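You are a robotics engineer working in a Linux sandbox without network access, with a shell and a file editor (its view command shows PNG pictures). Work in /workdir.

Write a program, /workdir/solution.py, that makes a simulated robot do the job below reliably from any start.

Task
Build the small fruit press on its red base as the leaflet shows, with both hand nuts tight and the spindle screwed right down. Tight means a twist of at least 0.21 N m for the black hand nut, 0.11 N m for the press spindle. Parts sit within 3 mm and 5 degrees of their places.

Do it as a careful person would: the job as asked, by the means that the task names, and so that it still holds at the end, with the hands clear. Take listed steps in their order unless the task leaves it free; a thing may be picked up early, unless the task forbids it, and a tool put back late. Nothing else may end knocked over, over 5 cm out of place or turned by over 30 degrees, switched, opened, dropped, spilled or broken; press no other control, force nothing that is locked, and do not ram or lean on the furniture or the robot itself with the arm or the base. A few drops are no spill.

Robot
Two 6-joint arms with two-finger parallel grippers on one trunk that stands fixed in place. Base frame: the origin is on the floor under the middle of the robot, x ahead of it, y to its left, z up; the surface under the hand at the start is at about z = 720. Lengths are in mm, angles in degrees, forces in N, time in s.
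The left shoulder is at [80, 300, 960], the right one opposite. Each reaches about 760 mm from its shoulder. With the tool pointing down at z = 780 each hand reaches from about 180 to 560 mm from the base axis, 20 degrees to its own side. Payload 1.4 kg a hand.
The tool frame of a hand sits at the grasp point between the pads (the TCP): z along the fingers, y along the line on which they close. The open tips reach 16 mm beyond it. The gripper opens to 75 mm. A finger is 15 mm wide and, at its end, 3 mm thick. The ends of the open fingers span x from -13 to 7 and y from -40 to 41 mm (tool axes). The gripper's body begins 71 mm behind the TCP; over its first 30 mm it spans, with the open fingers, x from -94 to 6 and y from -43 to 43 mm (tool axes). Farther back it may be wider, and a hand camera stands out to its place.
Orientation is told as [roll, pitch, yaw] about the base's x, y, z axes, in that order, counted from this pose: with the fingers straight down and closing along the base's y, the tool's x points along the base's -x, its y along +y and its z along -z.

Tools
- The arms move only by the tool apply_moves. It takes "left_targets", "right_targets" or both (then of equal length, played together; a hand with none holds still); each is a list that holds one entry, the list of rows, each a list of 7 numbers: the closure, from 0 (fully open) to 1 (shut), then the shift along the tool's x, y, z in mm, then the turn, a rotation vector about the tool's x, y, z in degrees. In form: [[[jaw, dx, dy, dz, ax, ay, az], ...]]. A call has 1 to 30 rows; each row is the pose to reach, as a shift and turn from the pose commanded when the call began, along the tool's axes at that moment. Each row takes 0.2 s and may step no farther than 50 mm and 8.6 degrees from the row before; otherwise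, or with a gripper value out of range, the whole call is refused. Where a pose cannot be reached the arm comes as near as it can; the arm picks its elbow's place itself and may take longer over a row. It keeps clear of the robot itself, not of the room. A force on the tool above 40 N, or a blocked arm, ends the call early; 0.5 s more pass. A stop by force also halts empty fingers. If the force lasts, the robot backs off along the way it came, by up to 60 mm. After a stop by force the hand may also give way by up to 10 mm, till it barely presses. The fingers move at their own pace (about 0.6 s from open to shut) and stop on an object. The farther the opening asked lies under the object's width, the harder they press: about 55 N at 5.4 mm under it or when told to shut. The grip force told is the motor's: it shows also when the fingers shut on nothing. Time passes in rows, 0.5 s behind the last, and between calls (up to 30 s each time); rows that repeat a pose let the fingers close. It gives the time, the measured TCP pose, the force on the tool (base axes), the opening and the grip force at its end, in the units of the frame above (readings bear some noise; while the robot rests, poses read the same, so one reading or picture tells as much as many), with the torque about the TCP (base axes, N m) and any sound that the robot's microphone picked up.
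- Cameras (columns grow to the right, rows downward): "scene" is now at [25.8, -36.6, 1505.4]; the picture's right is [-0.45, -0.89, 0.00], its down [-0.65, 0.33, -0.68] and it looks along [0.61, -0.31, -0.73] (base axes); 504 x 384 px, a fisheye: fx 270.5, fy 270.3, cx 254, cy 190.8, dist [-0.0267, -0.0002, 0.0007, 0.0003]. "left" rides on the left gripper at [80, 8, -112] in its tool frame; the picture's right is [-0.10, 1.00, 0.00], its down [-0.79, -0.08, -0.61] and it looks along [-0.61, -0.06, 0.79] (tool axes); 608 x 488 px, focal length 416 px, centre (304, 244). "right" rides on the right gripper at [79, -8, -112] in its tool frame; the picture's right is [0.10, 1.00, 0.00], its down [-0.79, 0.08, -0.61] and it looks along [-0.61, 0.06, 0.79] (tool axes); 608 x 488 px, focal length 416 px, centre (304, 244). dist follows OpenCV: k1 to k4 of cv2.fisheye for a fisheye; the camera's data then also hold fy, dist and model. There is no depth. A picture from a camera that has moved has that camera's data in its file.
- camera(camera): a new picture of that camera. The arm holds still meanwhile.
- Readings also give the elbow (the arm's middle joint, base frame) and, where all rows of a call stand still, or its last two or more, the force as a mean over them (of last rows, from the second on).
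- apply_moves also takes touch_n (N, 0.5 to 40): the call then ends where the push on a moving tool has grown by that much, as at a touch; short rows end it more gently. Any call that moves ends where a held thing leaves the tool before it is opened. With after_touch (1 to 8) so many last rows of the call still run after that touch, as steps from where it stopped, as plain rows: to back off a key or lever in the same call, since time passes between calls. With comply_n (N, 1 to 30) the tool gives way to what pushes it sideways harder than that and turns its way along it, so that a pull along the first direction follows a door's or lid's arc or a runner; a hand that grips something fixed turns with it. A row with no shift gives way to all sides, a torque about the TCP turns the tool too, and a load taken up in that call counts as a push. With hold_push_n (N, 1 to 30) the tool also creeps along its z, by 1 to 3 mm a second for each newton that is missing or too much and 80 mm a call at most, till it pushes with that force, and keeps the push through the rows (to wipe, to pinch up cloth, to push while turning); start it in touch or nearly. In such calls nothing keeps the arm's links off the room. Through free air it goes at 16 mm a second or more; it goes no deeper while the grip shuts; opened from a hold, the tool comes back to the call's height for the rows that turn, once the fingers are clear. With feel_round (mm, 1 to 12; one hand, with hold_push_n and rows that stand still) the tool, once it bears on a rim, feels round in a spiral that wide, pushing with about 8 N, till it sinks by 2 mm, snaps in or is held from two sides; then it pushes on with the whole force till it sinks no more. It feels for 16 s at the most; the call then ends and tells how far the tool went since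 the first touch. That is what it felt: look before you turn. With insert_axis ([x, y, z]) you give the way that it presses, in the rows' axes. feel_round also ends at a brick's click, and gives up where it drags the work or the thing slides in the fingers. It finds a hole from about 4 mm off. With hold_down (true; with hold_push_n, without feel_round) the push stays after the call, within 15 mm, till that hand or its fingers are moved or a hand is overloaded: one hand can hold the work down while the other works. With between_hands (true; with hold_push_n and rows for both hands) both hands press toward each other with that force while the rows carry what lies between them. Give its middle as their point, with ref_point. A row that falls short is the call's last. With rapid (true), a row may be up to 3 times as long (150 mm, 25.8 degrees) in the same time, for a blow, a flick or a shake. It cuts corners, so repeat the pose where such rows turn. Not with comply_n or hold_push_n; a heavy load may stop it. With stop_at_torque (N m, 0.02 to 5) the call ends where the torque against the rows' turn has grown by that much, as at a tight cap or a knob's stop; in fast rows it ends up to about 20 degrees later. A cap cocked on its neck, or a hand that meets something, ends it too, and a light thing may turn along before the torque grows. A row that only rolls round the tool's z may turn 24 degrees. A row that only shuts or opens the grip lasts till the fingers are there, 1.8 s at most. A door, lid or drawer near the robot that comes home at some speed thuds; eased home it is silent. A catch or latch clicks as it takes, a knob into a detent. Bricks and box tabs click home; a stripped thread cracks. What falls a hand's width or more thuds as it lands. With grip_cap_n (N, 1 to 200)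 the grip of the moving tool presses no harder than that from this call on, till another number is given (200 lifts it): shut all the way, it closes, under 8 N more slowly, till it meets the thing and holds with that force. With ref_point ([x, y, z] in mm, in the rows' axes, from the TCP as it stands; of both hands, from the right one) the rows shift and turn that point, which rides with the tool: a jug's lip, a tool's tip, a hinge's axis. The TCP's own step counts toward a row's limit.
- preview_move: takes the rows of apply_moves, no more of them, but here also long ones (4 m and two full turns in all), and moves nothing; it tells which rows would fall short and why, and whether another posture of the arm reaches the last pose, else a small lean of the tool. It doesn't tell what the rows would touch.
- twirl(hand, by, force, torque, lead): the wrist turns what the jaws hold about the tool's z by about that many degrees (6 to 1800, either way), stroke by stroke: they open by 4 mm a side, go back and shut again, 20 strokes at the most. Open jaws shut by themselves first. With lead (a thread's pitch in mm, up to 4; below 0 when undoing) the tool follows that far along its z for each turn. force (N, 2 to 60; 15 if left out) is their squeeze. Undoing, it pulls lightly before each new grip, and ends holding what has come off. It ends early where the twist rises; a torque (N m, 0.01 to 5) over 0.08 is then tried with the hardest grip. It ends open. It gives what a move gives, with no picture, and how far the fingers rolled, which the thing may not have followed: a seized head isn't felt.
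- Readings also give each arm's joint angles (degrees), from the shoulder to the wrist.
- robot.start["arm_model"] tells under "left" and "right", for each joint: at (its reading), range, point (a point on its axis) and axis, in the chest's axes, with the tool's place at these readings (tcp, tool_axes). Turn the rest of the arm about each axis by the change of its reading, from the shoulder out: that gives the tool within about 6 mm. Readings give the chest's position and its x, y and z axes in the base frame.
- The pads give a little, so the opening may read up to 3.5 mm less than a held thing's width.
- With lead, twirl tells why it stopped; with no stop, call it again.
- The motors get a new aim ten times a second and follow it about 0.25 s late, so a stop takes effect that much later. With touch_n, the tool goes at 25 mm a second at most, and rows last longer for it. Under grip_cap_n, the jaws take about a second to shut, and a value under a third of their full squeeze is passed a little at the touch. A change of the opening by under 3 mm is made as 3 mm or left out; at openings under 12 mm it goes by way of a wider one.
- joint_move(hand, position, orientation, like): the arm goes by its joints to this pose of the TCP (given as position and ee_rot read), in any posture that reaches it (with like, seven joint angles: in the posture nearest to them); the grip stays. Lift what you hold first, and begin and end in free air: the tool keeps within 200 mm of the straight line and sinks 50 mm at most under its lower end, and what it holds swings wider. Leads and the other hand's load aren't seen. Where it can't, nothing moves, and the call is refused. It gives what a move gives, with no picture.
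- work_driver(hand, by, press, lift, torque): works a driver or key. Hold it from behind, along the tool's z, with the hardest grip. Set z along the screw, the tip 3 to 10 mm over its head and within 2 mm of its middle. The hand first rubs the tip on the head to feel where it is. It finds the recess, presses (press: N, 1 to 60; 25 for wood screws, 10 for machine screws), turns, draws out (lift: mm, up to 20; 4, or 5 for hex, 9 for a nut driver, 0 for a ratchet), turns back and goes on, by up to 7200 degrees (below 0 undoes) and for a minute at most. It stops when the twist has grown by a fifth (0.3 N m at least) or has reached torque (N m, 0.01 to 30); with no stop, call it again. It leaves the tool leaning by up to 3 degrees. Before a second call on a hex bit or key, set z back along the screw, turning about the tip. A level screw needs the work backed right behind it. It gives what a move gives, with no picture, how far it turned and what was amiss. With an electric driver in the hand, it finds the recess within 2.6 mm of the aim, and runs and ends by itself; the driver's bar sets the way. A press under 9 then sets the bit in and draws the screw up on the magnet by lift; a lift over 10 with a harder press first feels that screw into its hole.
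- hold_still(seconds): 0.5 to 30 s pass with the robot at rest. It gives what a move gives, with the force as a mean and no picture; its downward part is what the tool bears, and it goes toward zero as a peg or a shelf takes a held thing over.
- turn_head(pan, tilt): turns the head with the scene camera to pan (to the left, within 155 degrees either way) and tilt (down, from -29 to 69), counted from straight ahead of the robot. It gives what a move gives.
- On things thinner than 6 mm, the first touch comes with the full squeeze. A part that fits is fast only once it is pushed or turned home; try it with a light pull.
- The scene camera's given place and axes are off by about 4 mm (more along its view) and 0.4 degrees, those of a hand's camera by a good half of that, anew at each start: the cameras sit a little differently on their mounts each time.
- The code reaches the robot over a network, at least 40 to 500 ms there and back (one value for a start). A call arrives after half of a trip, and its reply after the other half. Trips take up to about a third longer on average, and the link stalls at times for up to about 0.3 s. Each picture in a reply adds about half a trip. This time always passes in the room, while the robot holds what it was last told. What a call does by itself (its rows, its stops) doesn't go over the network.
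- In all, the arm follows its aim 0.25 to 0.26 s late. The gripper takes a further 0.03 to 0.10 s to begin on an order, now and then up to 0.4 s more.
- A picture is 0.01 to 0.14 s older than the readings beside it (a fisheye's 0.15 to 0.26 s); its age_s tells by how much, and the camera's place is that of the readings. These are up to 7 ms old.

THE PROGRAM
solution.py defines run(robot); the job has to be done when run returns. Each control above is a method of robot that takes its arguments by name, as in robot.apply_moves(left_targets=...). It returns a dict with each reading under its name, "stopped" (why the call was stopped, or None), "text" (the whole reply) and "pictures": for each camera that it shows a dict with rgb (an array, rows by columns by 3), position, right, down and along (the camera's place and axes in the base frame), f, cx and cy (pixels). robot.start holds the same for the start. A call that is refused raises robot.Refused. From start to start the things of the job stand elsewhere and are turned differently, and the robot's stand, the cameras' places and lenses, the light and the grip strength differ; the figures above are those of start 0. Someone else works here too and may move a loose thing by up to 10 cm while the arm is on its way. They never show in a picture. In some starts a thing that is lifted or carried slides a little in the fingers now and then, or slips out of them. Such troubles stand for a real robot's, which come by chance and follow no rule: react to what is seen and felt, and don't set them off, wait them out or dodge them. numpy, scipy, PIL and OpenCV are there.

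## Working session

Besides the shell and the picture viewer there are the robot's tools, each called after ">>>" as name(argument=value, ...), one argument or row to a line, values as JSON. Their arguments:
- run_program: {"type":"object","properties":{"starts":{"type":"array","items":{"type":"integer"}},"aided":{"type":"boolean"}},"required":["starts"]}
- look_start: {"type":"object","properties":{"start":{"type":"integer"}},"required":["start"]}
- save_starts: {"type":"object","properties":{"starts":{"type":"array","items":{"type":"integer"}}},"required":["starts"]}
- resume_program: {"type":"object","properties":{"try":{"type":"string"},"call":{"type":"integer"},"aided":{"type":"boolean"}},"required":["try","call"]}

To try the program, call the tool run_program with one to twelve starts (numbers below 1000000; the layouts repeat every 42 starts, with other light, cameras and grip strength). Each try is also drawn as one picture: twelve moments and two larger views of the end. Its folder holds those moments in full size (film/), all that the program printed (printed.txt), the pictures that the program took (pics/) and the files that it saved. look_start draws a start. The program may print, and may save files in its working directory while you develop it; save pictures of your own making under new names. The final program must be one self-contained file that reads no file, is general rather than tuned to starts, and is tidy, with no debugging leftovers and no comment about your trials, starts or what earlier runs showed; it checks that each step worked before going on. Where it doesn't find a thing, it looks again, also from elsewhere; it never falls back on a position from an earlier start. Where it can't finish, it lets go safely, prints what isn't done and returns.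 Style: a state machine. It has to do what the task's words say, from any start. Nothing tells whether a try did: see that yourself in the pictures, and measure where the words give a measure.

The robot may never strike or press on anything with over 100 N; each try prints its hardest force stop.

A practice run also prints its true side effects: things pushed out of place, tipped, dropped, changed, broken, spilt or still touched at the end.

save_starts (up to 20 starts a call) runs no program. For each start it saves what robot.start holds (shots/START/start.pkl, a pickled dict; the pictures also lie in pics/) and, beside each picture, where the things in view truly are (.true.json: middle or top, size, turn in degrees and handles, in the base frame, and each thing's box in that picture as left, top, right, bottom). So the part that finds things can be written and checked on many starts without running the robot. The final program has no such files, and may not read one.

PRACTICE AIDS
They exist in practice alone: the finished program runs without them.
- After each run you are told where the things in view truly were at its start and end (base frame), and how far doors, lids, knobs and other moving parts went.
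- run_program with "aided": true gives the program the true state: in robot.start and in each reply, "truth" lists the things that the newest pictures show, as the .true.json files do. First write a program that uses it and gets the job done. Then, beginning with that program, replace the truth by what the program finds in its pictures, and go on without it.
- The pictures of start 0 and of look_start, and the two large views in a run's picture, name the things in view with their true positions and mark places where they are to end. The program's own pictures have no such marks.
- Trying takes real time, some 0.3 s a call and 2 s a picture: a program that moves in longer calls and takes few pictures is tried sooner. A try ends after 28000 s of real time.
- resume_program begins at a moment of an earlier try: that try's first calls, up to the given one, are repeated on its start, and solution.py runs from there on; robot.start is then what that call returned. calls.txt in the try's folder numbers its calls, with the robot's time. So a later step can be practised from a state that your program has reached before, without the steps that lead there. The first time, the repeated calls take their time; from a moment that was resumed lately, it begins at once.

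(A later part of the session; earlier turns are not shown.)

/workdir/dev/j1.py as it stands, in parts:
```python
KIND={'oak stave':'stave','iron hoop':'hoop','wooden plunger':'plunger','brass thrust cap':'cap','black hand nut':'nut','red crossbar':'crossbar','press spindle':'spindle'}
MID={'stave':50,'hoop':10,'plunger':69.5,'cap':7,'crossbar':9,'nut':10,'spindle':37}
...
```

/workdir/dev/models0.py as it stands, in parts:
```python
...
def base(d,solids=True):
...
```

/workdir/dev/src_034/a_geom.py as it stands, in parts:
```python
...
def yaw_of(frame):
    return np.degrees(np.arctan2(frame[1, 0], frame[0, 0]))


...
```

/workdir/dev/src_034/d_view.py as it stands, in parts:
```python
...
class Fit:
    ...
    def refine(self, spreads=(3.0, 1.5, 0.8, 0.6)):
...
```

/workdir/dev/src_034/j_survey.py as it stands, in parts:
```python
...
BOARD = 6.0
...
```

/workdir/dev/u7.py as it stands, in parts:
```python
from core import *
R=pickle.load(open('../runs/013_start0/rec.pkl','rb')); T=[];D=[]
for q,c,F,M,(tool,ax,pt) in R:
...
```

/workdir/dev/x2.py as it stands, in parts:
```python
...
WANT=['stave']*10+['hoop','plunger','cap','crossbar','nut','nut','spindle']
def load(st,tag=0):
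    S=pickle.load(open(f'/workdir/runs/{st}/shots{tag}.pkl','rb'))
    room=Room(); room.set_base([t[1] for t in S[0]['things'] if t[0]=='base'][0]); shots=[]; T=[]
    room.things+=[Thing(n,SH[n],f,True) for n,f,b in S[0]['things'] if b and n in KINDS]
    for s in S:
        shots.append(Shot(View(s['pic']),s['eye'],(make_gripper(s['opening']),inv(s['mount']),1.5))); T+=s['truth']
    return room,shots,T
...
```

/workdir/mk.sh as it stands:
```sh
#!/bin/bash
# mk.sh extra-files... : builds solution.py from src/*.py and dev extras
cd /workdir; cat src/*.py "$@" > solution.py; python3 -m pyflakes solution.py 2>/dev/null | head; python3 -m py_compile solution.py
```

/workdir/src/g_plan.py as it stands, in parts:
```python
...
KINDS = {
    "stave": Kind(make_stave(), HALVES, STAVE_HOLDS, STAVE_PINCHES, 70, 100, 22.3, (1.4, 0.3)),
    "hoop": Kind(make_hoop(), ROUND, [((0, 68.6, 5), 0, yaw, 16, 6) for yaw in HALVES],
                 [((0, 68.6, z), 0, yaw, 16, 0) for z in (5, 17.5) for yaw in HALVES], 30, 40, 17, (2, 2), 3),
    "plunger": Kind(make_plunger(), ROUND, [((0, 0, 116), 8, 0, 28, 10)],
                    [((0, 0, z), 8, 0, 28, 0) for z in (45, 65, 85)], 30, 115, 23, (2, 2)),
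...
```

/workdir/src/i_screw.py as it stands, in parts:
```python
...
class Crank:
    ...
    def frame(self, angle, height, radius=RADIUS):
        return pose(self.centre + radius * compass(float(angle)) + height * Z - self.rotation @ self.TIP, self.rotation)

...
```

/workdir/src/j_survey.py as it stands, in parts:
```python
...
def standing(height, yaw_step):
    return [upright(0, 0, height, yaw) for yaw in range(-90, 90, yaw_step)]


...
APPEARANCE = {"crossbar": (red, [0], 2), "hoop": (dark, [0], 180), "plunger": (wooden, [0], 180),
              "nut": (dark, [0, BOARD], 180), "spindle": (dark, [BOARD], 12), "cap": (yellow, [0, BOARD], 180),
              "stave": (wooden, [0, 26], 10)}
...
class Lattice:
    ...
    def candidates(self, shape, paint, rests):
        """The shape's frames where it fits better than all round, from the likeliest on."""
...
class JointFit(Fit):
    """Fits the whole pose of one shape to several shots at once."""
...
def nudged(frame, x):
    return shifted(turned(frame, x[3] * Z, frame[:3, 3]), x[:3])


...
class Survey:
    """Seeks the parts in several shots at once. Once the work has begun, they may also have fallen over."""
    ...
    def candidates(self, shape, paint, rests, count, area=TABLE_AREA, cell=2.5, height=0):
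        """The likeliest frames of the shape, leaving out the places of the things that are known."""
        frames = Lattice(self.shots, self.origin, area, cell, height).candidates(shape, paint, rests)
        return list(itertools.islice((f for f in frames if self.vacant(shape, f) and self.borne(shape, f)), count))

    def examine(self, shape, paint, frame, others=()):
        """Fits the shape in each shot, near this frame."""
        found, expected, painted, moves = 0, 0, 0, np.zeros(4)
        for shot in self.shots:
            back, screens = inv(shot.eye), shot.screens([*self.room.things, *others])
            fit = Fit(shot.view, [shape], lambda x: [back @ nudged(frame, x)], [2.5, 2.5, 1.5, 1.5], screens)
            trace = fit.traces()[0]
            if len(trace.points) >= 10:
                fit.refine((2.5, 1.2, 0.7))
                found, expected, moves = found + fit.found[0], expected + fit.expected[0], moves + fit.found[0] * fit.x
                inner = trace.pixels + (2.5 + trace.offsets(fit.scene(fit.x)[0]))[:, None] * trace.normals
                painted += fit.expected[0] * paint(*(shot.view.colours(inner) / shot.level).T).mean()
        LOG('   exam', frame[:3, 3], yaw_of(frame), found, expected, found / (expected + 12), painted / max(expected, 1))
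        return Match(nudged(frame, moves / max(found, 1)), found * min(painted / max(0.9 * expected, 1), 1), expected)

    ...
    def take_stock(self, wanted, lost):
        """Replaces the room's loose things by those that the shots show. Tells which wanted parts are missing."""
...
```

```bash
cd /workdir && cat src/h_hand.py
```

```text
# ---------------------------------------------------------------- taking and placing

def fit_thing(arm, view, thing, sigma, reach=0):
    """Fits a thing that stands in the room; reach is how many pixels from its known place it is sought."""
    placed = inv(arm.eye) @ thing.frame
    fit, sought = (Fit(view, [thing.shape], lambda x: [placed @ twist(x)], sigma, arm.screens([thing])) for _ in range(2))
    fit.refine()
    if reach:
        sought.search(reach)
        fit = max(fit, sought.refine((3, 2)).refine(), key=lambda one: 3 * one.found[0] - 2 * one.expected[0])
    LOG('  fit', thing.name, fit.x, fit.found, fit.share)
    SHOW(thing.name, view, fit)
    return fit


def update(arm, thing, sigma, reach):
    """Looks where exactly a thing is. One that is hidden, or held by the other hand, need not be made out."""
    fit = fit_thing(arm, arm.look(), thing, sigma, reach)
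    if fit.found[0] >= 15 and fit.share[0] > 0.58:
        thing.frame = thing.frame @ twist(fit.x)
    elif fit.expected[0] >= 20 and thing is not arm.partner.load:
        raise Trouble(f"the {thing.name} is not where it was")


def look_at_load(arm, view):
    """Measures how the load lies in the hand, where it may have slid down and tipped."""
    hand, screens, sag = inv(arm.calibration.mount), arm.screens([arm.load]), KINDS[arm.load.name].sag

    def about(motion, sigma):
        return Fit(view, [arm.load.shape], lambda x: [hand @ twist(x) @ twist(motion) @ arm.as_taken], sigma, screens)

    def moved(fit):
        return untwist(inv(hand) @ fit.scene(fit.x)[0] @ inv(arm.as_taken))

    def merit(fit):
        shift, turn = np.linalg.norm(moved(fit).reshape(2, 3), axis=1)
        return 3 * fit.found[0] - 2 * fit.expected[0] - 10 * min((shift / 3.5) ** 2 + turn / 5, 1) - 0.2 * shift - 0.3 * turn

    def slide(down, tip=0, roll=0):
        return untwist(pose(9 * Z - down * unit(arm.tool[2, :3] * (1, 0, 1))) @ twist((0, 0, 0, roll, tip, 0)) @ pose(-9 * Z))

    def likeliest(downs, tips):
        wide = about(np.zeros(6), [8, 0.4, 15, sag, 6, 0.25])
        rolls = range(-2 * int(sag), 2 * int(sag) + 1, 3)
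        wide.search(4, [slide(*start) for start in itertools.product(downs, tips, rolls)])
        return wide.x

    def best(starts):
        return max((about(start, [1.5, 0.4, 1.5, sag, 2, 0.25]).refine() for start in starts), key=merit)

    fit = best([slide(down) for down in range(-6, 25, 2)] + [likeliest(range(-6, 25, 4), range(-9, 10, 3))])
    if fit.share[0] < 0.9:
        cells = itertools.product(np.arange(-24, 23, 4).reshape(4, 3) + 2, np.arange(-18, 19, 3.3).reshape(3, 4))
        fit = max(fit, best(likeliest(*cell) for cell in cells), key=merit)
    motion = moved(fit)
    arm.in_hand = twist(motion) @ arm.as_taken
    LOG('  load', arm.load.name, motion, fit.found, fit.share, 'op', arm.opening); SHOW('load', view, fit)
    if np.abs(motion).max() > 3:
        arm.as_taken = arm.in_hand
        LOG('SLID')


def grips(arm):
    return arm.grip.width - 4.5 < arm.opening < arm.grip.width + 2.5


def holds_badly(arm, seat):
    """Tells if the load has slid so far in the fingers that it had better be taken anew for this seat."""
    shift, turn = np.linalg.norm(untwist(arm.in_hand @ arm.grip.frame).reshape(2, 3), axis=1)
    return shift > 9 or turn > 7 or arm.reach(holding_at(arm, seat, (KINDS[arm.load.name].rim + 7) * Z))[1] < -2


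def check_load(arm, seat):
    look_at_load(arm, arm.look())
    if holds_badly(arm, seat):
        raise Trouble(f"the {arm.load.name} has slid in the fingers")


def take(plan):
    arm, thing, grip = plan.arm, plan.thing, plan.grip
    thing.frame, arm.grip = thing.frame @ upright(0, 0, 0, plan.turn), grip
    spin = 0.01 if KINDS[thing.name].turns == ROUND else 3
    doubt = np.array([6, 6, 6, 2.5, 2.5, spin] if thing.fallen else [10, 10, 3.5, 0.7, 0.7, spin])
    arm.snags.append(arm.reach(thing.frame @ grip.frame)[0])
    arm.set_opening(grip.width + grip.spare + APPROACH_PLAY)
    arm.travel(arm.back_from(thing.frame @ grip.frame, 110, 8))
    update(arm, thing, doubt, 25)
    arm.go(arm.back_from(thing.frame @ grip.frame, 38))
    update(arm, thing, np.minimum(0.6 * doubt, [2.5, 2.5, 2.5, 1.5, 1.5, 1]), 6)
    arm.settle(thing.frame @ grip.frame, 1.0, 12)
    error = untwist(inv(arm.tool) @ thing.frame @ grip.frame)
    LOG('  grasp err', untwist(inv(thing.frame @ grip.frame) @ arm.tool))
    arm.set_opening(0, grip_cap_n=200)
    LOG('  opening', arm.opening)
    if not grips(arm):
        raise Trouble(f"the fingers missed the {thing.name}")
    arm.snags.pop()
    arm.load, arm.origin = thing, arm.tool
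    arm.in_hand = arm.as_taken = twist(error * (1, 0, 1, 0, 1, 0)) @ inv(grip.frame)


def present(arm, rate, dice):
    """Holds the load out to the other arm. Gives that arm's plan for it."""
    thing = arm.load
    look_at_load(arm, arm.look())
    shown, plan = plan_meeting(arm, meeting_poses(arm, dice), thing, arm.in_hand, arm.grip.width, *rate(arm.partner))
    LOG('MEET', arm.side, plan.merit, plan.grip and (plan.grip.width, plan.grip.tilt, shown[:3, 3], lean_of(shown)))
    if plan.merit < -40:
        raise Trouble(f"the {thing.name} can't be passed to the other hand")
    arm.travel(shown)
    look_at_load(arm, arm.look())
    thing.frame = arm.tool @ arm.in_hand
    return plan


def offset_from(arm, seat):
    """Where the load is, in its seat's axes."""
    return untwist(inv(seat) @ arm.tool @ arm.in_hand)


def holding_at(arm, seat, offset):
    """The tool's frame that puts the load at this offset, a shift with or without a turn, from its seat."""
    return seat @ twist(np.r_[offset, 0, 0, 0]) @ inv(arm.in_hand)


def hover(arm, seat, height):
    """Brings the load to this height over its seat and lines it up by the camera. Gives the last view."""
    arm.travel(arm.column(holding_at(arm, seat, height * Z)))
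    for _ in range(3):
        view = arm.look()
        look_at_load(arm, view)
        arm.sight_base(view)
        rise = offset_from(arm, seat)[2]
        LOG('  hover', offset_from(arm, seat))
        if rise < height + 25:
            return view
        frames = np.array([holding_at(arm, seat, level * Z) for level in np.arange(rise, height, -8)])
        arm.settle(frames[(arm.reach(frames)[1] > -1).argmax()], 1.2)
        arm.go(holding_at(arm, seat, (height + 6) * Z), 7)
    raise Trouble(f"the {arm.load.name} does not come down to its place")


def cross_check(arm, seat):
    """Lets the other hand's camera see how the load stands over the base."""
    helper = arm.partner
    arm.load.frame, origin = arm.tool @ arm.in_hand, arm.load.frame
    spot = seat[:3, 3] + (50 * helper.outward * Y if arm.load.name == "crossbar" else 20 * Z)
    helper.travel(helper.lookout(spot, -10 * helper.outward, 35, 280))
    view = helper.look()
    if helper.sight_base(view):
        fit = fit_thing(helper, view, arm.load, [2, 2, 1.5, 0.7, 0.7, 0.01 if KINDS[arm.load.name].turns == ROUND else 0.7])
        if fit.found[0] >= 20 and fit.share[0] > 0.65:
            arm.bias = arm.load.frame @ twist(fit.x) @ inv(arm.load.frame) @ arm.bias
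    helper.park()
    arm.load.frame = origin


class Opening:
    """Where an opening may lie about its supposed place, given the landings that missed it."""

    MARKS = np.linspace(-4, 4, 41)

    def __init__(self, play):
        self.play = play
        self.odds = (2 + self.MARKS[:, None] ** 2 + self.MARKS ** 2) ** -2.5

    def hits(self, places, axis, blur):
        return 1 / (1 + np.exp((np.abs(np.subtract.outer(places, self.MARKS)) - self.play[axis]) / blur))

    def aim(self):
        chance = self.hits(self.MARKS, 0, 0.3) @ self.odds @ self.hits(self.MARKS, 1, 0.3)
        return self.MARKS[list(np.unravel_index(chance.argmax(), chance.shape))]

    def missed(self, place):
        self.odds *= 1 - 0.9 * np.outer(self.hits(place[0], 0, 0.18), self.hits(place[1], 1, 0.18))


def bear_on(arm, seat, offsets, forces):
    """Leads the load through offsets from its seat while its foot pushes with these forces, in the seat's axes."""
    arm.bear([holding_at(arm, seat, offset) for offset in offsets], arm.in_hand[:3, 3], np.dot(forces, seat[:3, :3].T))
    return offset_from(arm, seat)


def creep(arm, seat, step, force, end, lean=(0, 0, 0)):
    """Edges the load on by steps under a steady force, till it is at the end or goes no further."""
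    here = first = offset_from(arm, seat)[:3]
    way, stalls = unit(step), 0
    while here @ way < end and stalls < 2:
        anchor = np.where(force, here, first)
        offsets = [(*(anchor + share * step), *lean) for share in (0.5, 1, 1)]
        before, here = here, bear_on(arm, seat, offsets, force)[:3]
        stalls = 0 if (here - before) @ way > 0.25 * step @ way else stalls + 1
        LOG('   creep', here, arm.force)
    return here


def press(arm, seat):
    """Lowers the load, as it lies, till it bears on something. Tells how high it stays."""
    return creep(arm, seat, -4 * Z, -1.5 * Z, 6)[2]


def lift_to(arm, seat, offset):
    """Takes the load off what it bears on, and brings it to this offset in free air."""
    here = offset_from(arm, seat)
    if here[2] < offset[2] - 4:
        arm.go(holding_at(arm, seat, (*here[:2], offset[2], *here[3:])), 5, free=False)
    arm.settle(holding_at(arm, seat, offset), 1.0, 7, 3)


def peck(arm, seat, place, rim, rub=0.0):
    """Sets the load down lightly at this place, and rubs it to and fro along the seat's y with this force."""
    lift_to(arm, seat, (*place, rim + 7))
    rows = [(5, 0, 0), (2.5, 0, 0), (0, 0, 0), (-2, 0, 1), (-3.5, 0, 2)]
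    if rub:
        rows += [(-3.5, share * rub, 3) for share in (0.5, 1, 1, 0, -1, -1, 0, 0.5, 0)]
    return bear_on(arm, seat, [(*place, rim + rise) for rise, _, _ in rows], [(0, y, -z) for _, y, z in rows])


def insert(arm, seat, rub=0.0):
    """Tries the load on its seat's opening till it sinks in, and presses it home."""
    kind = KINDS[arm.load.name]
    opening = Opening(kind.play)
    for attempt in range(1, 25):
        aim = opening.aim()
        landing = peck(arm, seat, aim, kind.rim, rub * (attempt > 1))
        LOG('  peck', aim, landing, arm.force)
        height = press(arm, seat)
        if height < min(kind.rim - 6, 10):
            return
        if height > kind.rim + 8:
            raise Trouble(f"something lies in the way of the {arm.load.name}")
        opening.missed(aim)
        if attempt % 4 == 0 or height < kind.rim - 5:
            lift_to(arm, seat, (*aim, kind.rim + 8))
            check_load(arm, seat)
    raise Trouble(f"the {arm.load.name} does not go in")


def rock_in(arm, seat, across, way):
    """Sets the stave down leaning, so that one corner dips into the pocket, slides it along the seat's y
    till that corner meets the wall, and rights it. Tells if it has sunk in."""
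    rim, lean, shove = KINDS["stave"].rim, -5.0 * way * X, 2.5 * way * Y - 3 * Z
    lift_to(arm, seat, (across, -6 * way, rim + 8, *lean))
    LOG('  start', offset_from(arm, seat))
    rows = ((5.5, 0), (3, 0), (1, 0), (-1, 1), (-2, 2), (-2, 3))
    bear_on(arm, seat, [(across, -6 * way, rim + rise, *lean) for rise, _ in rows], [-force * Z for _, force in rows])
    corner = creep(arm, seat, 3 * way * Y, shove, 7, lean)
    if abs(corner[0]) > 15:
        raise Trouble("the stave does not meet its pocket")
    if corner[1] * way >= 7:
        return False
    shares = np.linspace(0.2, 1, 5)
    landing = bear_on(arm, seat, [(*(corner + share * (way * Y - 4 * Z)), *(1 - share) * lean) for share in shares], shove)
    LOG('  righted', landing)
    return press(arm, seat) < rim - 12


def insert_stave(arm, seat):
    """Rocks the stave into its pocket. It slides forward or sideways: drawn backward, it would lift off."""
    forward = arm.tool[:3, 2] @ seat[:3, 1]
    for attempt, across in enumerate((0, 0, 2, -2, 1, -1, 3.5, -3.5) if arm.grip.width > 20 else (0, 0, 1)):
        sunk = rock_in(arm, seat, across, np.sign(forward) if abs(forward) > 0.2 else (-1) ** attempt)
        LOG('  rock', attempt, offset_from(arm, seat), arm.force)
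        if sunk:
            return
        lift_to(arm, seat, (KINDS["stave"].rim + 8) * Z)
        check_load(arm, seat)
    raise Trouble("the stave does not go in")


def release(arm):
    arm.relax()
    arm.load.frame = arm.tool @ arm.in_hand
    arm.load = None
    arm.set_opening(arm.grip.width + arm.grip.spare)
    arm.back_off()


def put_back(arm):
    """Lays the load down as it was found."""
    arm.travel(arm.column(arm.origin, 30))
    arm.go(shifted(arm.origin, 2 * Z), 6)
    release(arm)


def set_down(arm, place):
    """Stands the load on a flat place, or the spindle in its holder."""
    thing = arm.load
    if thing.name == "spindle":
        hover(arm, place, KINDS["spindle"].rim + 9)
        insert(arm, place)
    else:
        hover(arm, place, 12)
        lift_to(arm, place, 8 * Z)
        press(arm, place)
    release(arm)
    thing.frame = upright(*thing.frame[:2, 3], place[2, 3], yaw_of(thing.frame))
```

```bash
cd /workdir && cat src/i_screw.py; cat dev/x2.py
```

```text
# ---------------------------------------------------------------- screwing

NUT_PITCH = 1.5
NUT_TWIST = 0.42
SPINDLE_PITCH = 1.75
SPINDLE_TWIST = 0.22
FIRST_TURN = 70
THREAD_START = {"nut": 8.3, "spindle": 11.5}


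def arc(start, end):
    return start + eased(int(abs(end - start) / 7.7) + 1) * (end - start)


def swing(arm, seat, held, height, start, end, free, **options):
    """Swings the hand about the seat's axis, where a part at this height lies in it as held tells."""
    frames = [seat @ upright(0, 0, height, angle) @ inv(held) for angle in arc(start, end)]
    arm.follow(arm.path_through(frames), free, **options)


def start_thread(arm, seat):
    """Sets the load on its thread, turns it under a light push, and tries with a light pull if it has taken."""
    kind, start = KINDS[arm.load.name], THREAD_START[arm.load.name]
    opening, clear = Opening(kind.play), kind.rim + 10
    for _ in range(12):
        turns = [holding_at(arm, seat, (0, 0, start + 5, 0, 0, -angle)) for angle in range(10, FIRST_TURN + 1, 10)]
        sweep = max(10.0 * np.cumprod(arm.reach(np.array(turns))[1] > -1).sum(), 30)
        aim = opening.aim()
        axis = seat @ pose((*aim, 0))
        peck(arm, axis, (0, 0), kind.rim)
        height = press(arm, axis)
        LOG('  landed', aim, offset_from(arm, seat), arm.force)
        if height < start + 5:
            low = bear_on(arm, axis, [(0, 0, height - 2, 0, 0, angle) for angle in arc(0, -sweep)], -5 * Z)[2]
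            swung = axis @ upright(0, 0, 0, -sweep)
            high = creep(arm, swung, 4 * Z, 1.5 * Z, low + 6)[2]
            LOG('  turned', low, 'pulled', offset_from(arm, swung), arm.force)
            if high < low + 5:
                return
            lift_to(arm, swung, clear * Z)
            swing(arm, axis, arm.in_hand, clear, -sweep, 0, True)
        lift_to(arm, axis, clear * Z)
        opening.missed(aim)
        check_load(arm, seat)
    raise Trouble(f"the {arm.load.name} does not take its thread")


def gauge(arm, thing, seat, height):
    """Looks how high the thing stands on its thread, and how a handle is turned. Gives None if it isn't seen."""
    thing.frame = seat @ pose(height * Z)
    view = arm.look()
    arm.sight_base(view)
    placed, handle = inv(arm.eye) @ thing.frame, thing.name == "spindle"
    fit = Fit(view, [thing.shape], lambda x: [placed @ upright(*x)], [1, 1, 3, 90 if handle else 0.01], arm.screens([thing]))
    if handle:
        fit.search(14, [(0, 0, 0, yaw) for yaw in range(0, 180, 10)])
    fit.refine((4, 2.5, 1.5, 0.8, 0.6))
    LOG('  gauge', thing.name, fit.x, fit.found, fit.share, 'h', height + fit.x[2])
    SHOW(thing.name, view, fit)
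    if fit.found[0] < 15 or fit.share[0] < 0.55:
        return None
    thing.frame = thing.frame @ upright(*fit.x)
    return height + fit.x[2]


def tighten(arm, seat, held, height):
    """Turns on in small steps for as long as the nut resists. Tells if it is tight."""
    arm.set_opening(0, grip_cap_n=200)
    start = offset = yaw_of(inv(seat) @ arm.tool @ held)
    twists = [0.0]
    while offset > start - 24 and (len(twists) < 3 or twists[-1] > 0.2):
        swing(arm, seat, held, height, offset, offset - 3, False)
        offset -= 3
        twists.append(arm.moment[2])
        LOG('  twist', start - offset, start - yaw_of(inv(seat) @ arm.tool @ held), arm.moment)
        if min(twists[-2:]) > NUT_TWIST:
            return True
    return False


def run_nut_down(plan, sweep):
    """Turns a nut that has taken its thread stroke by stroke, till it is tight."""
    arm, nut, seat, grip = plan.arm, plan.thing, plan.seat, plan.grip
    held, height, middle = inv(grip.frame), nut.frame[2, 3] - seat[2, 3], -sweep / 2
    arm.grip = grip
    arm.set_opening(grip.width + grip.spare)
    arm.travel(arm.back_from(seat @ upright(0, 0, height, middle) @ grip.frame, 35))
    height = gauge(arm, nut, seat, height)
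    if height is None:
        raise Trouble("the nut is not on its thread")
    arm.settle(seat @ upright(0, 0, height, middle) @ grip.frame, 1.0, 12)
    angle, tight = middle, False
    for stroke in range(1, 41):
        swing(arm, seat, held, height, angle, 0, True)
        if stroke % 4 == 0:
            height = gauge(arm, nut, seat, height) or height
        arm.set_opening(0, grip_cap_n=22)
        if not grips(arm):
            raise Trouble("the fingers missed the nut")
        try:
            swing(arm, seat, held, height, 0, -sweep, False, stop_at_torque=0.25)
            resists = height < -0.5
        except Stopped:
            resists = True
        angle = yaw_of(inv(seat) @ arm.tool @ held)
        height = max(height + NUT_PITCH * angle / 360, -1)
        LOG('  stroke', stroke, angle, height, arm.moment, arm.opening)
        tight = resists and height < 2 and tighten(arm, seat, held, height)
        arm.relax()
        arm.set_opening(grip.width + grip.spare)
        angle = yaw_of(inv(seat) @ arm.tool @ held)
        if tight:
            break
    swing(arm, seat, held, height, angle, middle, True)
    arm.back_off(35)
    height = gauge(arm, nut, seat, height) or height
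    if not tight or height > 2:
        raise Trouble("the nut does not get tight")


class Crank:
    """Drives the spindle's handle round with the closed fingertips of the arm that is best placed for it."""

    RADIUS = 29.0
    TIP = np.array([-1.0, 0, 13])

    def __init__(self, arms, spindle, seat):
        self.spindle, self.seat = spindle, seat
        self.height = spindle.frame[2, 3] - seat[2, 3]
        self.lean(*max(itertools.product(arms, range(20, 45, 5)), key=self.rate))

    def lean(self, arm, tilt):
        bearing = arm.bearing(self.seat[:3, 3])
        self.arm, self.rotation = arm, heading(bearing, tilt)
        self.near = bearing + 180
        self.centre = self.seat[:3, 3] + 2 * compass(bearing) + (HANDLE - 11) * Z

    def rate(self, choice):
        self.lean(*choice)
        slack = self.arm.reach(np.array([self.frame(angle, rise, 42) for angle in range(0, 360, 45) for rise in (0, 54)]))[1]
        return min(slack.min(), 12) - 0.3 * abs(choice[1] - 30)

    def frame(self, angle, height, radius=RADIUS):
        return pose(self.centre + radius * compass(float(angle)) + height * Z - self.rotation @ self.TIP, self.rotation)

    @property
    def tip(self):
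        return carry(self.arm.tool, self.TIP)

    @property
    def angle(self):
        x, y, _ = self.tip - self.centre
        return np.degrees(np.arctan2(y, x))

    def gauge(self):
        self.arm.travel(self.frame(self.near, self.height + 36))
        self.height = gauge(self.arm, self.spindle, self.seat, self.height)
        if self.height is None:
            raise Trouble("the spindle is not on its thread")

    def holds_against_push(self):
        """Pushes the handle on, harder and harder. Tells if it stands the twist that makes it tight."""
        start = self.angle
        for force in (4, 7, 10, 12, 14):
            way = compass(self.angle - 90)
            frame = shifted(self.arm.tool, (self.centre + max(self.height, 0) * Z - self.tip) * Z)
            self.arm.bear([frame] * 6, self.TIP, np.outer(np.minimum(np.arange(4, 10) / 6, 1), force * way))
            felt = -self.arm.force @ way * np.linalg.norm((self.tip - self.seat[:3, 3])[:2]) / 1000
            LOG('  push', force, wrap(start - self.angle), self.tip - self.centre, self.arm.force, felt)
            if wrap(start - self.angle) > 22:
                return False
            if force >= 10 and felt > SPINDLE_TWIST:
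                return True
        return False

    def turn(self):
        """Cranks till the handle stands fast. Tells if it did."""
        arm, tight = self.arm, False
        angle = self.near + wrap(yaw_of(self.spindle.frame) + 80 - self.near, 180)
        arm.settle(self.frame(angle, self.height + 31, 40), 1.5)
        arm.settle(self.frame(angle, self.height, 40), 1.5, 8)
        arm.go(self.frame(angle, self.height), 8)
        while self.height > -3 and not tight:
            stride = 180 if self.height > 3.5 else 54
            arm.follow(arm.path_through([self.frame(angle - gone, max(self.height, 0))
                                         for gone in np.arange(18, stride + 1, 18)]), False)
            angle -= stride
            self.height -= SPINDLE_PITCH * stride / 360
            LOG('  crank', wrap(angle - self.near), self.height, wrap(self.angle - angle), self.tip - self.centre, arm.force)
            if wrap(self.angle - angle) > 32:
                tight = self.holds_against_push()
                angle = self.angle
                arm.go(self.frame(angle, max(self.height, 0)), 6, free=False)
        self.height = max(self.height, 0)
        for rise in (0, 36):
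            arm.go(self.frame(angle + 25, self.height + rise, 38), 8, free=False)
        return tight


from off import *
import time,core,os
WANT=['stave']*10+['hoop','plunger','cap','crossbar','nut','nut','spindle']
def load(st,tag=0):
    S=pickle.load(open(f'/workdir/runs/{st}/shots{tag}.pkl','rb'))
    room=Room(); room.set_base([t[1] for t in S[0]['things'] if t[0]=='base'][0]); shots=[]; T=[]
    room.things+=[Thing(n,SH[n],f,True) for n,f,b in S[0]['things'] if b and n in KINDS]
    for s in S:
        shots.append(Shot(View(s['pic']),s['eye'],(make_gripper(s['opening']),inv(s['mount']),1.5))); T+=s['truth']
    return room,shots,T
if __name__=='__main__':
  if 'v' in sys.argv: core.LOG=lambda *a: print(*[round(float(x),2) if isinstance(x,float) else x for x in a])
  for st in sys.argv[1].split(','):
    st,tag=(st+':0').split(':')[:2]; run,st=st.split('_')
    t0=time.time(); room,shots,T=load(f'{run}_start{st}',int(tag)); W=list(WANT)
    for t in room.things:
        if t.name in W: W.remove(t.name)
    m=Survey(room,shots,bool(os.environ.get('LOST'))).take_stock(W,os.environ.get("LOST")); E=[]; off=np.r_[(475,-58)-room.base.frame[:2,3],0]
    for t in room.things:
        if t.name in MID and not t.built:
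            TT=[q['centre']-off-carry(t.frame,MID[t.name]*Z) for q in T if KIND.get(q['name'])==t.name]; E.append(int(min(np.linalg.norm(TT,axis=1))) if TT else -1); E+=['lean%d'%lean_of(t.frame)]*int(t.fallen)
    print(st,int(time.time()-t0),m,E,flush=True)
```

```bash
cd /workdir/dev && ls ../runs | tail -40 | tr '\n' ' '; cat > x7.py <<'EOF'
# tabulate raw share / paint fraction for true and false candidates per kind
from x2 import *
import glob
rec=[]
cur=[None]
def LG(*a):
    if a[0]=='  find': cur[0]=a[1]
    if a[0]=='   exam': rec.append((cur[0],a[1].copy(),a[3],a[4],a[6]))
core.LOG=LG
out=[]
for st in sys.argv[1].split(','):
    run,s=st.split('_'); rec.clear(); cur[0]='rack'
    room,shots,T=load(f'{run}_start{s}',0)
    m=Survey(room,shots,False).take_stock(list(WANT),None); off=np.r_[(475,-58)-room.base.frame[:2,3],0]
    for k,p,f,e,pf in rec:
        kk='stave' if k=='rack' else k
        TT=[q['centre']-off-(p+MID[kk]*Z) for q in T if KIND.get(q['name'])==kk]
        d=min(np.linalg.norm(TT,axis=1)) if TT else 999
        out.append((st,k,d,f,e,pf))
    print(st,m,flush=True)
pickle.dump(out,open(sys.argv[2],'wb'))
EOF
L=$(ls ../runs/03[124]_start*/shots0.pkl | sed 's#../runs/##; s#_start#_#; s#/shots0.pkl##' | tr '\n' ' '); echo $L; A=$(echo $L | tr ' ' '\n' | awk 'NR%2==1' | paste -sd,); B=$(echo $L | tr ' ' '\n' | awk 'NR%2==0' | paste -sd,); (python3 x7.py $A x7a.pkl > a1.txt 2>&1 & python3 x7.py $B x7b.pkl > a2.txt 2>&1 & wait); cat a1.txt a2.txt | tr '\n' ';'
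```

```text
030_start13 030_start14 030_start15 030_start4 030_start5 030_start6 030_start7 030_start8 030_start9 031_start16 031_start17 031_start18 032_start19 032_start20 032_start21 032_start22 032_start23 032_start24 032_start25 032_start26 032_start27 032_start28 032_start29 032_start30 033_start19 033_start20 033_start21 033_start22 033_start23 033_start24 033_start25 033_start26 034_start31 034_start32 034_start33 034_start34 034_start35 034_start36 034_start37 034_start38 031_16 031_17 031_18 032_19 032_20 032_21 032_22 032_23 032_24 032_25 032_26 032_27 032_28 032_29 032_30 034_31 034_32 034_33 034_34 034_35 034_36 034_37 034_38
031_16 [];031_18 [];032_20 ['spindle'];032_22 [];032_24 [];032_26 [];032_28 [];032_30 [];034_32 [];034_34 [];034_36 ['spindle'];034_38 [];031_17 [];032_19 [];032_21 [];032_23 [];032_25 ['spindle'];032_27 [];032_29 [];034_31 [];034_33 [];034_35 [];034_37 [];
```

```bash
cd /workdir/dev && python3 - <<'EOF'
import pickle,numpy as np
R=pickle.load(open('x7a.pkl','rb'))+pickle.load(open('x7b.pkl','rb'))
for k in ['crossbar','hoop','plunger','nut','spindle','cap','rack']:
    T=[(f/(e+12),p,st,d) for st,kk,d,f,e,p in R if kk==k and d<(4 if k!='rack' else 5)]
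    F=[(f/(e+12),p,st,d) for st,kk,d,f,e,p in R if kk==k and d>12]
    T=np.array([t[:2] for t in T]); 
    print(k,'true n',len(T),'share pct',np.percentile(T[:,0],[0,5,25,50]).round(2),'paint pct',np.percentile(T[:,1],[0,5,25,50]).round(2))
    F.sort(key=lambda t:-t[0]); print('   false top',[(round(float(a),2),round(float(b),2),s) for a,b,s,d in F[:8]])
EOF
```

```text
crossbar true n 23 share pct [0.96 0.96 0.97 0.97] paint pct [0.71 0.8  0.89 0.92]
   false top [(0.66, 0.71, '032_28'), (0.61, 0.76, '032_26'), (0.61, 0.74, '032_28'), (0.6, 0.57, '034_37'), (0.59, 0.67, '032_23'), (0.59, 0.6, '031_18'), (0.58, 0.67, '032_26'), (0.57, 0.57, '031_18')]
hoop true n 21 share pct [0.8  0.8  0.81 0.82] paint pct [1. 1. 1. 1.]
   false top [(0.44, 0.21, '032_19'), (0.4, 0.38, '034_38'), (0.39, 0.32, '034_38'), (0.38, 0.21, '032_23'), (0.37, 0.36, '034_34'), (0.37, 0.33, '032_23'), (0.36, 0.29, '034_34'), (0.36, 0.29, '034_32')]
plunger true n 21 share pct [0.75 0.77 0.86 0.89] paint pct [0.73 0.78 0.95 0.96]
   false top [(0.47, 0.44, '034_37'), (0.44, 0.99, '032_19'), (0.43, 0.63, '034_37'), (0.42, 0.77, '034_34'), (0.42, 0.72, '034_38'), (0.42, 1.0, '032_19'), (0.4, 0.99, '034_36'), (0.4, 0.94, '034_34')]
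nut true n 45 share pct [0.76 0.78 0.83 0.85] paint pct [0.98 0.99 1.   1.  ]
   false top [(0.75, 0.46, '034_33'), (0.75, 0.92, '034_37'), (0.72, 0.71, '032_24'), (0.72, 0.57, '034_34'), (0.72, 0.83, '034_37'), (0.71, 0.3, '032_30'), (0.69, 0.55, '034_38'), (0.69, 0.7, '034_33')]Traceback (most recent call last):
  File "<stdin>", line 7, in <module>
IndexError: too many indices for array: array is 1-dimensional, but 2 were indexed
```

```bash
cd /workdir/dev && python3 - <<'EOF'
import pickle,numpy as np
R=pickle.load(open('x7a.pkl','rb'))+pickle.load(open('x7b.pkl','rb'))
for k in ['spindle','cap','rack','nut']:
    T=[(f/(e+12),p,st,d) for st,kk,d,f,e,p in R if kk==k and d<(10 if k=='spindle' else 5)]
    F=[(f/(e+12),p,st,d,e) for st,kk,d,f,e,p in R if kk==k and d>12]
    if k=='spindle': print([(round(float(a),2),round(float(b),2),s,int(d)) for a,b,s,d in sorted(T)[:30]])
    T=np.array([t[:2] for t in T]); 
    print(k,'true n',len(T),'share pct',np.percentile(T[:,0],[0,5,25,50]).round(2),'paint pct',np.percentile(T[:,1],[0,5,25,50]).round(2))
    F.sort(key=lambda t:-t[0]*min(t[1]/0.9,1)); print('   false top',[(round(float(a),2),round(float(b),2),s,int(e)) for a,b,s,d,e in F[:8]])
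EOF
```

```text
[]Traceback (most recent call last):
  File "<stdin>", line 8, in <module>
IndexError: too many indices for array: array is 1-dimensional, but 2 were indexed
```

```bash
cd /workdir/dev && python3 - <<'EOF'
import pickle,numpy as np
R=pickle.load(open('x7a.pkl','rb'))+pickle.load(open('x7b.pkl','rb'))
for st in sorted(set(r[0] for r in R)):
    T=sorted([(round(float(f/(e+12)),2),round(float(p),2),int(d),int(e)) for s,kk,d,f,e,p in R if kk=='spindle' and s==st])[::-1]
    print(st,T[:3])
for k in ['cap','rack','nut']:
    T=[(f/(e+12),p,st,d) for st,kk,d,f,e,p in R if kk==k and d<(10 if k=='spindle' else 5)]
    F=[(f/(e+12),p,st,d,e) for st,kk,d,f,e,p in R if kk==k and d>12]
    T=np.array([t[:2] for t in T]); 
    print(k,'true n',len(T),'share pct',np.percentile(T[:,0],[0,5,25,50]).round(2),'paint pct',np.percentile(T[:,1],[0,5,25,50]).round(2))
    F.sort(key=lambda t:-t[0]*min(t[1]/0.9,1)); print('   false top',[(round(float(a),2),round(float(b),2),s,int(e)) for a,b,s,d,e in F[:8]])
EOF
grep MID off.py
```

```text
031_16 [(0.9, 0.93, 999, 259), (0.46, 0.49, 999, 102), (0.42, 0.64, 999, 161)]
031_17 [(0.86, 0.94, 999, 273), (0.54, 0.76, 999, 205), (0.46, 0.49, 999, 273)]
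031_18 [(0.81, 0.88, 999, 279), (0.49, 0.54, 999, 112), (0.41, 0.86, 999, 113)]
032_19 [(0.85, 0.93, 999, 274), (0.54, 0.61, 999, 342), (0.52, 0.45, 999, 326)]
032_20 [(0.62, 0.81, 999, 215), (0.52, 0.47, 999, 246), (0.44, 0.82, 999, 335)]
032_21 [(0.81, 0.9, 999, 283), (0.55, 0.67, 999, 137), (0.42, 0.46, 999, 203)]
032_22 [(0.83, 0.85, 999, 262), (0.46, 0.75, 999, 211), (0.45, 0.49, 999, 203)]
032_23 [(0.76, 0.93, 999, 273), (0.5, 0.8, 999, 331), (0.48, 0.65, 999, 283)]
032_24 [(0.86, 0.82, 999, 237), (0.48, 0.66, 999, 102), (0.43, 0.46, 999, 218)]
032_25 [(0.62, 0.81, 999, 272), (0.6, 0.71, 999, 192), (0.5, 0.86, 999, 271)]
032_26 [(0.84, 0.85, 999, 234), (0.56, 0.51, 999, 95), (0.53, 0.76, 999, 102)]
032_27 [(0.83, 0.85, 999, 263), (0.47, 0.71, 999, 202), (0.47, 0.51, 999, 250)]
032_28 [(0.91, 0.94, 999, 267), (0.6, 0.65, 999, 265), (0.54, 0.51, 999, 287)]
032_29 [(0.88, 0.91, 999, 272), (0.5, 0.51, 999, 101), (0.45, 0.61, 999, 153)]
032_30 [(0.84, 0.88, 999, 275), (0.61, 0.69, 999, 164), (0.53, 0.65, 999, 190)]
034_31 [(0.73, 0.85, 999, 268), (0.5, 0.4, 999, 112), (0.49, 0.56, 999, 99)]
034_32 [(0.86, 0.91, 999, 273), (0.54, 0.57, 999, 307), (0.51, 0.57, 999, 327)]
034_33 [(0.88, 0.88, 999, 252), (0.59, 0.72, 999, 322), (0.58, 0.94, 999, 247)]
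034_34 [(0.87, 0.93, 999, 273), (0.59, 0.64, 999, 210), (0.54, 0.39, 999, 214)]
034_35 [(0.83, 0.74, 999, 259), (0.53, 0.6, 999, 170), (0.44, 0.81, 999, 112)]
034_36 [(0.7, 0.8, 999, 279), (0.42, 0.65, 999, 223), (0.41, 0.88, 999, 211)]
034_37 [(0.73, 0.83, 999, 250), (0.52, 0.72, 999, 118), (0.51, 0.73, 999, 201)]
034_38 [(0.82, 0.93, 999, 273), (0.54, 0.66, 999, 251), (0.51, 0.65, 999, 234)]
cap true n 23 share pct [0.79 0.79 0.84 0.85] paint pct [0.8 0.8 1.  1. ]
   false top [(0.62, 0.83, '034_33', 154), (0.55, 0.92, '032_24', 190), (0.55, 0.89, '032_26', 189), (0.55, 0.88, '032_19', 150), (0.57, 0.86, '032_27', 156), (0.58, 0.81, '032_29', 123), (0.58, 0.78, '034_34', 147), (0.54, 0.83, '034_38', 146)]
rack true n 637 share pct [0.78 0.85 0.9  0.92] paint pct [0.83 0.96 0.98 0.99]
   false top [(0.63, 1.0, '034_33', 138), (0.6, 0.99, '034_33', 333), (0.58, 1.0, '034_38', 166), (0.57, 1.0, '034_33', 154), (0.53, 1.0, '032_24', 321), (0.51, 1.0, '034_36', 134), (0.51, 1.0, '032_24', 210), (0.51, 1.0, '034_33', 298)]
nut true n 46 share pct [0.76 0.78 0.83 0.85] paint pct [0.98 0.99 1.   1.  ]
   false top [(0.75, 0.92, '034_37', 122), (0.72, 0.83, '034_37', 123), (0.68, 0.79, '032_24', 85), (0.61, 0.87, '032_25', 254), (0.64, 0.82, '034_37', 85), (0.58, 0.95, '032_19', 215), (0.72, 0.71, '032_24', 92), (0.65, 0.78, '034_37', 85)]
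MID={'stave':50,'hoop':10,'plunger':69.5,'cap':7,'crossbar':9,'nut':10,'spindle':37}
```

```bash
cd /workdir/dev && cat > x8.py <<'EOF'
from x2 import *
for st in sys.argv[1].split(','):
    run,s=st.split('_'); room,shots,T=load(f'{run}_start{s}',0)
    print(st,[(q['name'],q['centre'],q['yaw']) for q in T if 'spindle' in q['name']][:1], set(q['name'] for q in T if 'stave' not in q['name']) if st=='032_20' else '')
    sv=Survey(room,shots,False); sv.take_stock([w for w in WANT if w not in('spindle','cap')],None)
    shape=KINDS['spindle'].shape
    c=sv.candidates(shape,dark,standing(BOARD,12),2)
    for f in c[:1]:
        m=sv.examine(shape,dark,f); print('  cand',f[:3,3],yaw_of(f),m.share,'->',m.frame[:3,3],yaw_of(m.frame))
        m2=sv.examine(shape,dark,m.frame); print('  again',m2.share,m2.frame[:3,3],yaw_of(m2.frame))
        for dy in (-20,-10,10,20):
            m3=sv.examine(shape,dark,nudged(m.frame,(0,0,0,dy))); print('    dy',dy,round(m3.share,2),m3.frame[:3,3],yaw_of(m3.frame))
        fit=JointFit(shots,shape,f,[4,4,2,.01,.01,12],room.things).refine((5,3,2,1.2)); g=fit.place(fit.x)
        m3=sv.examine(shape,dark,g); print('  joint',round(m3.share,2),m3.frame[:3,3],yaw_of(m3.frame))
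EOF
python3 x8.py 032_20,032_25,034_36,034_31,034_37
```

```text
032_20 [] {'red crossbar', 'wooden plunger', 'iron hoop', 'brass thrust cap', 'black hand nut'}
  cand [489.54 240.89 726.  ] -6.000000000000001 0.5552391524214877 -> [489.69 239.89 725.63] -6.056902743902231
  again 0.5760328971131672 [489.86 239.85 725.36] -5.549209247334626
    dy -20 0.48 [489.85 239.9  725.38] -26.115613722340907
    dy -10 0.6 [489.86 239.89 725.37] -15.954149047363687
    dy 10 0.85 [490.02 239.85 725.14] 0.5995411598670682
    dy 20 0.56 [489.91 239.84 725.34] 14.098968619136075
  joint 0.86 [490.34 239.84 724.65] -0.13735509998964696
032_25 [] 
  cand [513.37 205.9  726.  ] -6.000000000000001 0.5626467136150234 -> [513.81 206.2  725.89] -6.401817022041247
  again 0.5543925534811631 [513.95 206.18 725.74] -6.666460900638946
    dy -20 0.44 [513.94 206.2  725.79] -26.78079894667568
    dy -10 0.6 [513.95 206.14 725.7 ] -15.554310782249635
    dy 10 0.87 [514.09 206.14 725.6 ] 1.1207953294885875
    dy 20 0.55 [513.97 206.16 725.74] 13.61131796922232
  joint 0.88 [514.64 206.04 724.84] 0.8286885623486657
034_36 [] 
  cand [597.74 219.64 726.  ] -6.000000000000001 0.6228265733863783 -> [598.09 219.88 725.56] -4.319672698010192
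  again 0.7923694098369919 [598.52 219.87 725.13] -0.8653639351195002
    dy -20 0.5 [598.3  219.97 725.28] -24.686748118736183
    dy -10 0.58 [598.38 219.91 725.23] -13.838040251518484
    dy 10 0.55 [598.39 219.88 725.24] 5.60486978966186
    dy 20 0.56 [598.37 219.89 725.25] 15.229979876411928
  joint 0.82 [597.98 219.96 725.62] -0.03471403843733426
034_31 [] 
  cand [525.93 238.71 726.  ] -6.000000000000001 0.6859938678493019 -> [526.37 238.74 725.99] -3.915223316388372
  again 0.900355871886121 [526.48 238.66 725.81] -0.35197562588749787
    dy -20 0.5 [526.36 238.68 725.94] -23.734386743823162
    dy -10 0.61 [526.35 238.7  725.96] -13.611537835676012
    dy 10 0.57 [526.45 238.7  725.83] 5.782868714387274
    dy 20 0.59 [526.41 238.67 725.89] 16.066727883518748
  joint 0.9 [527.55 238.65 724.51] -0.0058580824706353524
034_37 [] 
  cand [657.27 251.18 726.  ] -6.000000000000001 0.6794144846644231 -> [657.11 251.85 726.02] -4.020946721018341
  again 0.8102142842010939 [657.02 251.77 725.94] -1.192258754345863
    dy -20 0.48 [656.94 251.81 725.93] -23.733775687252788
    dy -10 0.6 [657.02 251.94 726.02] -14.333939863041957
    dy 10 0.6 [656.99 251.89 726.01] 5.963048463550256
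    dy 20 0.59 [656.97 251.83 725.98] 16.311064488022105
  joint 0.8 [659.01 252.   724.27] -0.5382933857799155
```

```bash
cd /workdir && sed -i 's/"spindle": (dark, \[BOARD\], 12)/"spindle": (dark, [BOARD], 5)/; s/max(0.9 \* expected, 1)/max(0.8 * expected, 1)/' src/j_survey.py && cd dev && (python3 x2.py 032_20,032_25,034_36,034_37,032_28 > a1.txt 2>&1 & cat x6.py | head -30; for k in 033_20:1:stave; do python3 x6.py $k; done > a2.txt 2>&1; wait); cat a1.txt; tail -20 a2.txt; ls ../runs/033*/shots*.pkl ../runs/034*/shots[1-9].pkl
```

```text
# fallen-part search on saved shots: x6.py 033_20:1:stave ...
from x2 import *
import resource
for arg in sys.argv[1:]:
    st,tag,name=arg.split(':'); run,st=st.split('_'); t0=time.time()
    room,shots,T=load(f'{run}_start{st}',int(tag)); off=np.r_[(475,-58)-room.base.frame[:2,3],0]
    S=pickle.load(open(f'/workdir/runs/{run}_start{st}/shots{tag}.pkl','rb'))
    olds=[Thing(n,SH[n],f) for n,f,b in S[0]['things'] if n in('rack','holder')]; room.things+=olds; del S
    sv=Survey(room,shots,True); room.things[:]=[t for t in room.things if t.built]
    for t in room.things: sv.mask(t)
    sv.find_racks([t.frame for t in olds if t.name=='rack'])
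    for n in APPEARANCE:
        if n==name: break
        c={'nut':2}.get(n,1)-len(room.named(n)); sv.begun=False
        if c>0: sv.find(n,c,None)
    t1=time.time(); M=sv.fallen_matches(name,APPEARANCE[name][0])
    TT={tuple(q['centre']):q['tilt'] for q in T if KIND.get(q['name'])==name}; C=np.array(list(TT) or [[0,0,0]])-off
    print(arg,len(shots),'shots %.0f+%.0f s'%(t1-t0,time.time()-t1),resource.getrusage(0).ru_maxrss//1024,'MB; true',[(*map(int,c),t) for c,t in TT.items() if name!='stave' or t>3])
    for m in sorted(M,key=lambda m:-m.merit)[:5]:
        c=carry(m.frame,MID[name]*Z); print('    ',(c+off).astype(int),'lean %d'%lean_of(m.frame),'merit %d share %.2f'%(m.merit,m.share),'err %.0f'%np.linalg.norm(C-c,axis=1).min(),'' if sv.vacant(SH[name],m.frame) else 'overlap',flush=True)
20 21 [] [0, 0, 0, 0, 0, 0, 0, 0, 0, 0, 1, 0, 1, 0, 0, -1, 0]
25 23 [] [0, 0, 0, 0, 0, 0, 1, 0, 0, 0, 1, 0, 0, 1, 1, -1, 1]
36 21 [] [1, 1, 1, 1, 0, 1, 1, 1, 1, 1, 1, 2, 2, 1, 1, -1, 7]
37 20 [] [0, 0, 0, 0, 0, 0, 0, 0, 0, 0, 1, 1, 0, 0, 0, -1, 6]
28 19 [] [0, 0, 1, 1, 1, 0, 0, 0, 0, 0, 1, 0, 1, 1, 1, -1, 6]
033_20:1:stave 14 shots 40+45 s 252 MB; true [(584, 1, 735, 90)]
../runs/033_start19/shots0.pkl
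../runs/033_start19/shots1.pkl
../runs/033_start19/shots10.pkl
../runs/033_start19/shots11.pkl
../runs/033_start19/shots12.pkl
../runs/033_start19/shots13.pkl
../runs/033_start19/shots14.pkl
../runs/033_start19/shots15.pkl
../runs/033_start19/shots16.pkl
../runs/033_start19/shots17.pkl
../runs/033_start19/shots18.pkl
../runs/033_start19/shots19.pkl
../runs/033_start19/shots2.pkl
../runs/033_start19/shots20.pkl
../runs/033_start19/shots21.pkl
../runs/033_start19/shots22.pkl
../runs/033_start19/shots23.pkl
../runs/033_start19/shots24.pkl
../runs/033_start19/shots25.pkl
../runs/033_start19/shots26.pkl
../runs/033_start19/shots27.pkl
../runs/033_start19/shots28.pkl
../runs/033_start19/shots29.pkl
../runs/033_start19/shots3.pkl
../runs/033_start19/shots30.pkl
../runs/033_start19/shots4.pkl
../runs/033_start19/shots5.pkl
../runs/033_start19/shots6.pkl
../runs/033_start19/shots7.pkl
../runs/033_start19/shots8.pkl
../runs/033_start19/shots9.pkl
../runs/033_start20/shots0.pkl
../runs/033_start20/shots1.pkl
../runs/033_start20/shots10.pkl
../runs/033_start20/shots11.pkl
../runs/033_start20/shots12.pkl
../runs/033_start20/shots13.pkl
../runs/033_start20/shots14.pkl
../runs/033_start20/shots15.pkl
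../runs/033_start20/shots16.pkl
../runs/033_start20/shots17.pkl
../runs/033_start20/shots18.pkl
../runs/033_start20/shots19.pkl
../runs/033_start20/shots2.pkl
../runs/033_start20/shots20.pkl
../runs/033_start20/shots21.pkl
../runs/033_start20/shots22.pkl
../runs/033_start20/shots23.pkl
../runs/033_start20/shots24.pkl
../runs/033_start20/shots25.pkl
../runs/033_start20/shots26.pkl
../runs/033_start20/shots27.pkl
../runs/033_start20/shots28.pkl
../runs/033_start20/shots29.pkl
../runs/033_start20/shots3.pkl
../runs/033_start20/shots30.pkl
../runs/033_start20/shots31.pkl
../runs/033_start20/shots32.pkl
../runs/033_start20/shots33.pkl
../runs/033_start20/shots34.pkl
../runs/033_start20/shots35.pkl
../runs/033_start20/shots36.pkl
../runs/033_start20/shots4.pkl
../runs/033_start20/shots5.pkl
../runs/033_start20/shots6.pkl
../runs/033_start20/shots7.pkl
../runs/033_start20/shots8.pkl
../runs/033_start20/shots9.pkl
../runs/033_start21/shots0.pkl
../runs/033_start22/shots0.pkl
../runs/033_start23/shots0.pkl
../runs/033_start24/shots0.pkl
../runs/033_start25/shots0.pkl
../runs/033_start26/shots0.pkl
../runs/034_start32/shots1.pkl
../runs/034_start36/shots1.pkl
../runs/034_start37/shots1.pkl
../runs/034_start37/shots2.pkl
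../runs/034_start37/shots3.pkl
../runs/034_start37/shots4.pkl
../runs/034_start37/shots5.pkl
../runs/034_start37/shots6.pkl
../runs/034_start37/shots7.pkl
../runs/034_start37/shots8.pkl
../runs/034_start37/shots9.pkl
../runs/034_start38/shots1.pkl
```

```bash
cd /workdir && ./mk.sh dev/devlog.py dev/j1.py && cp -r src dev/src_035
```

```text
(no output)
```

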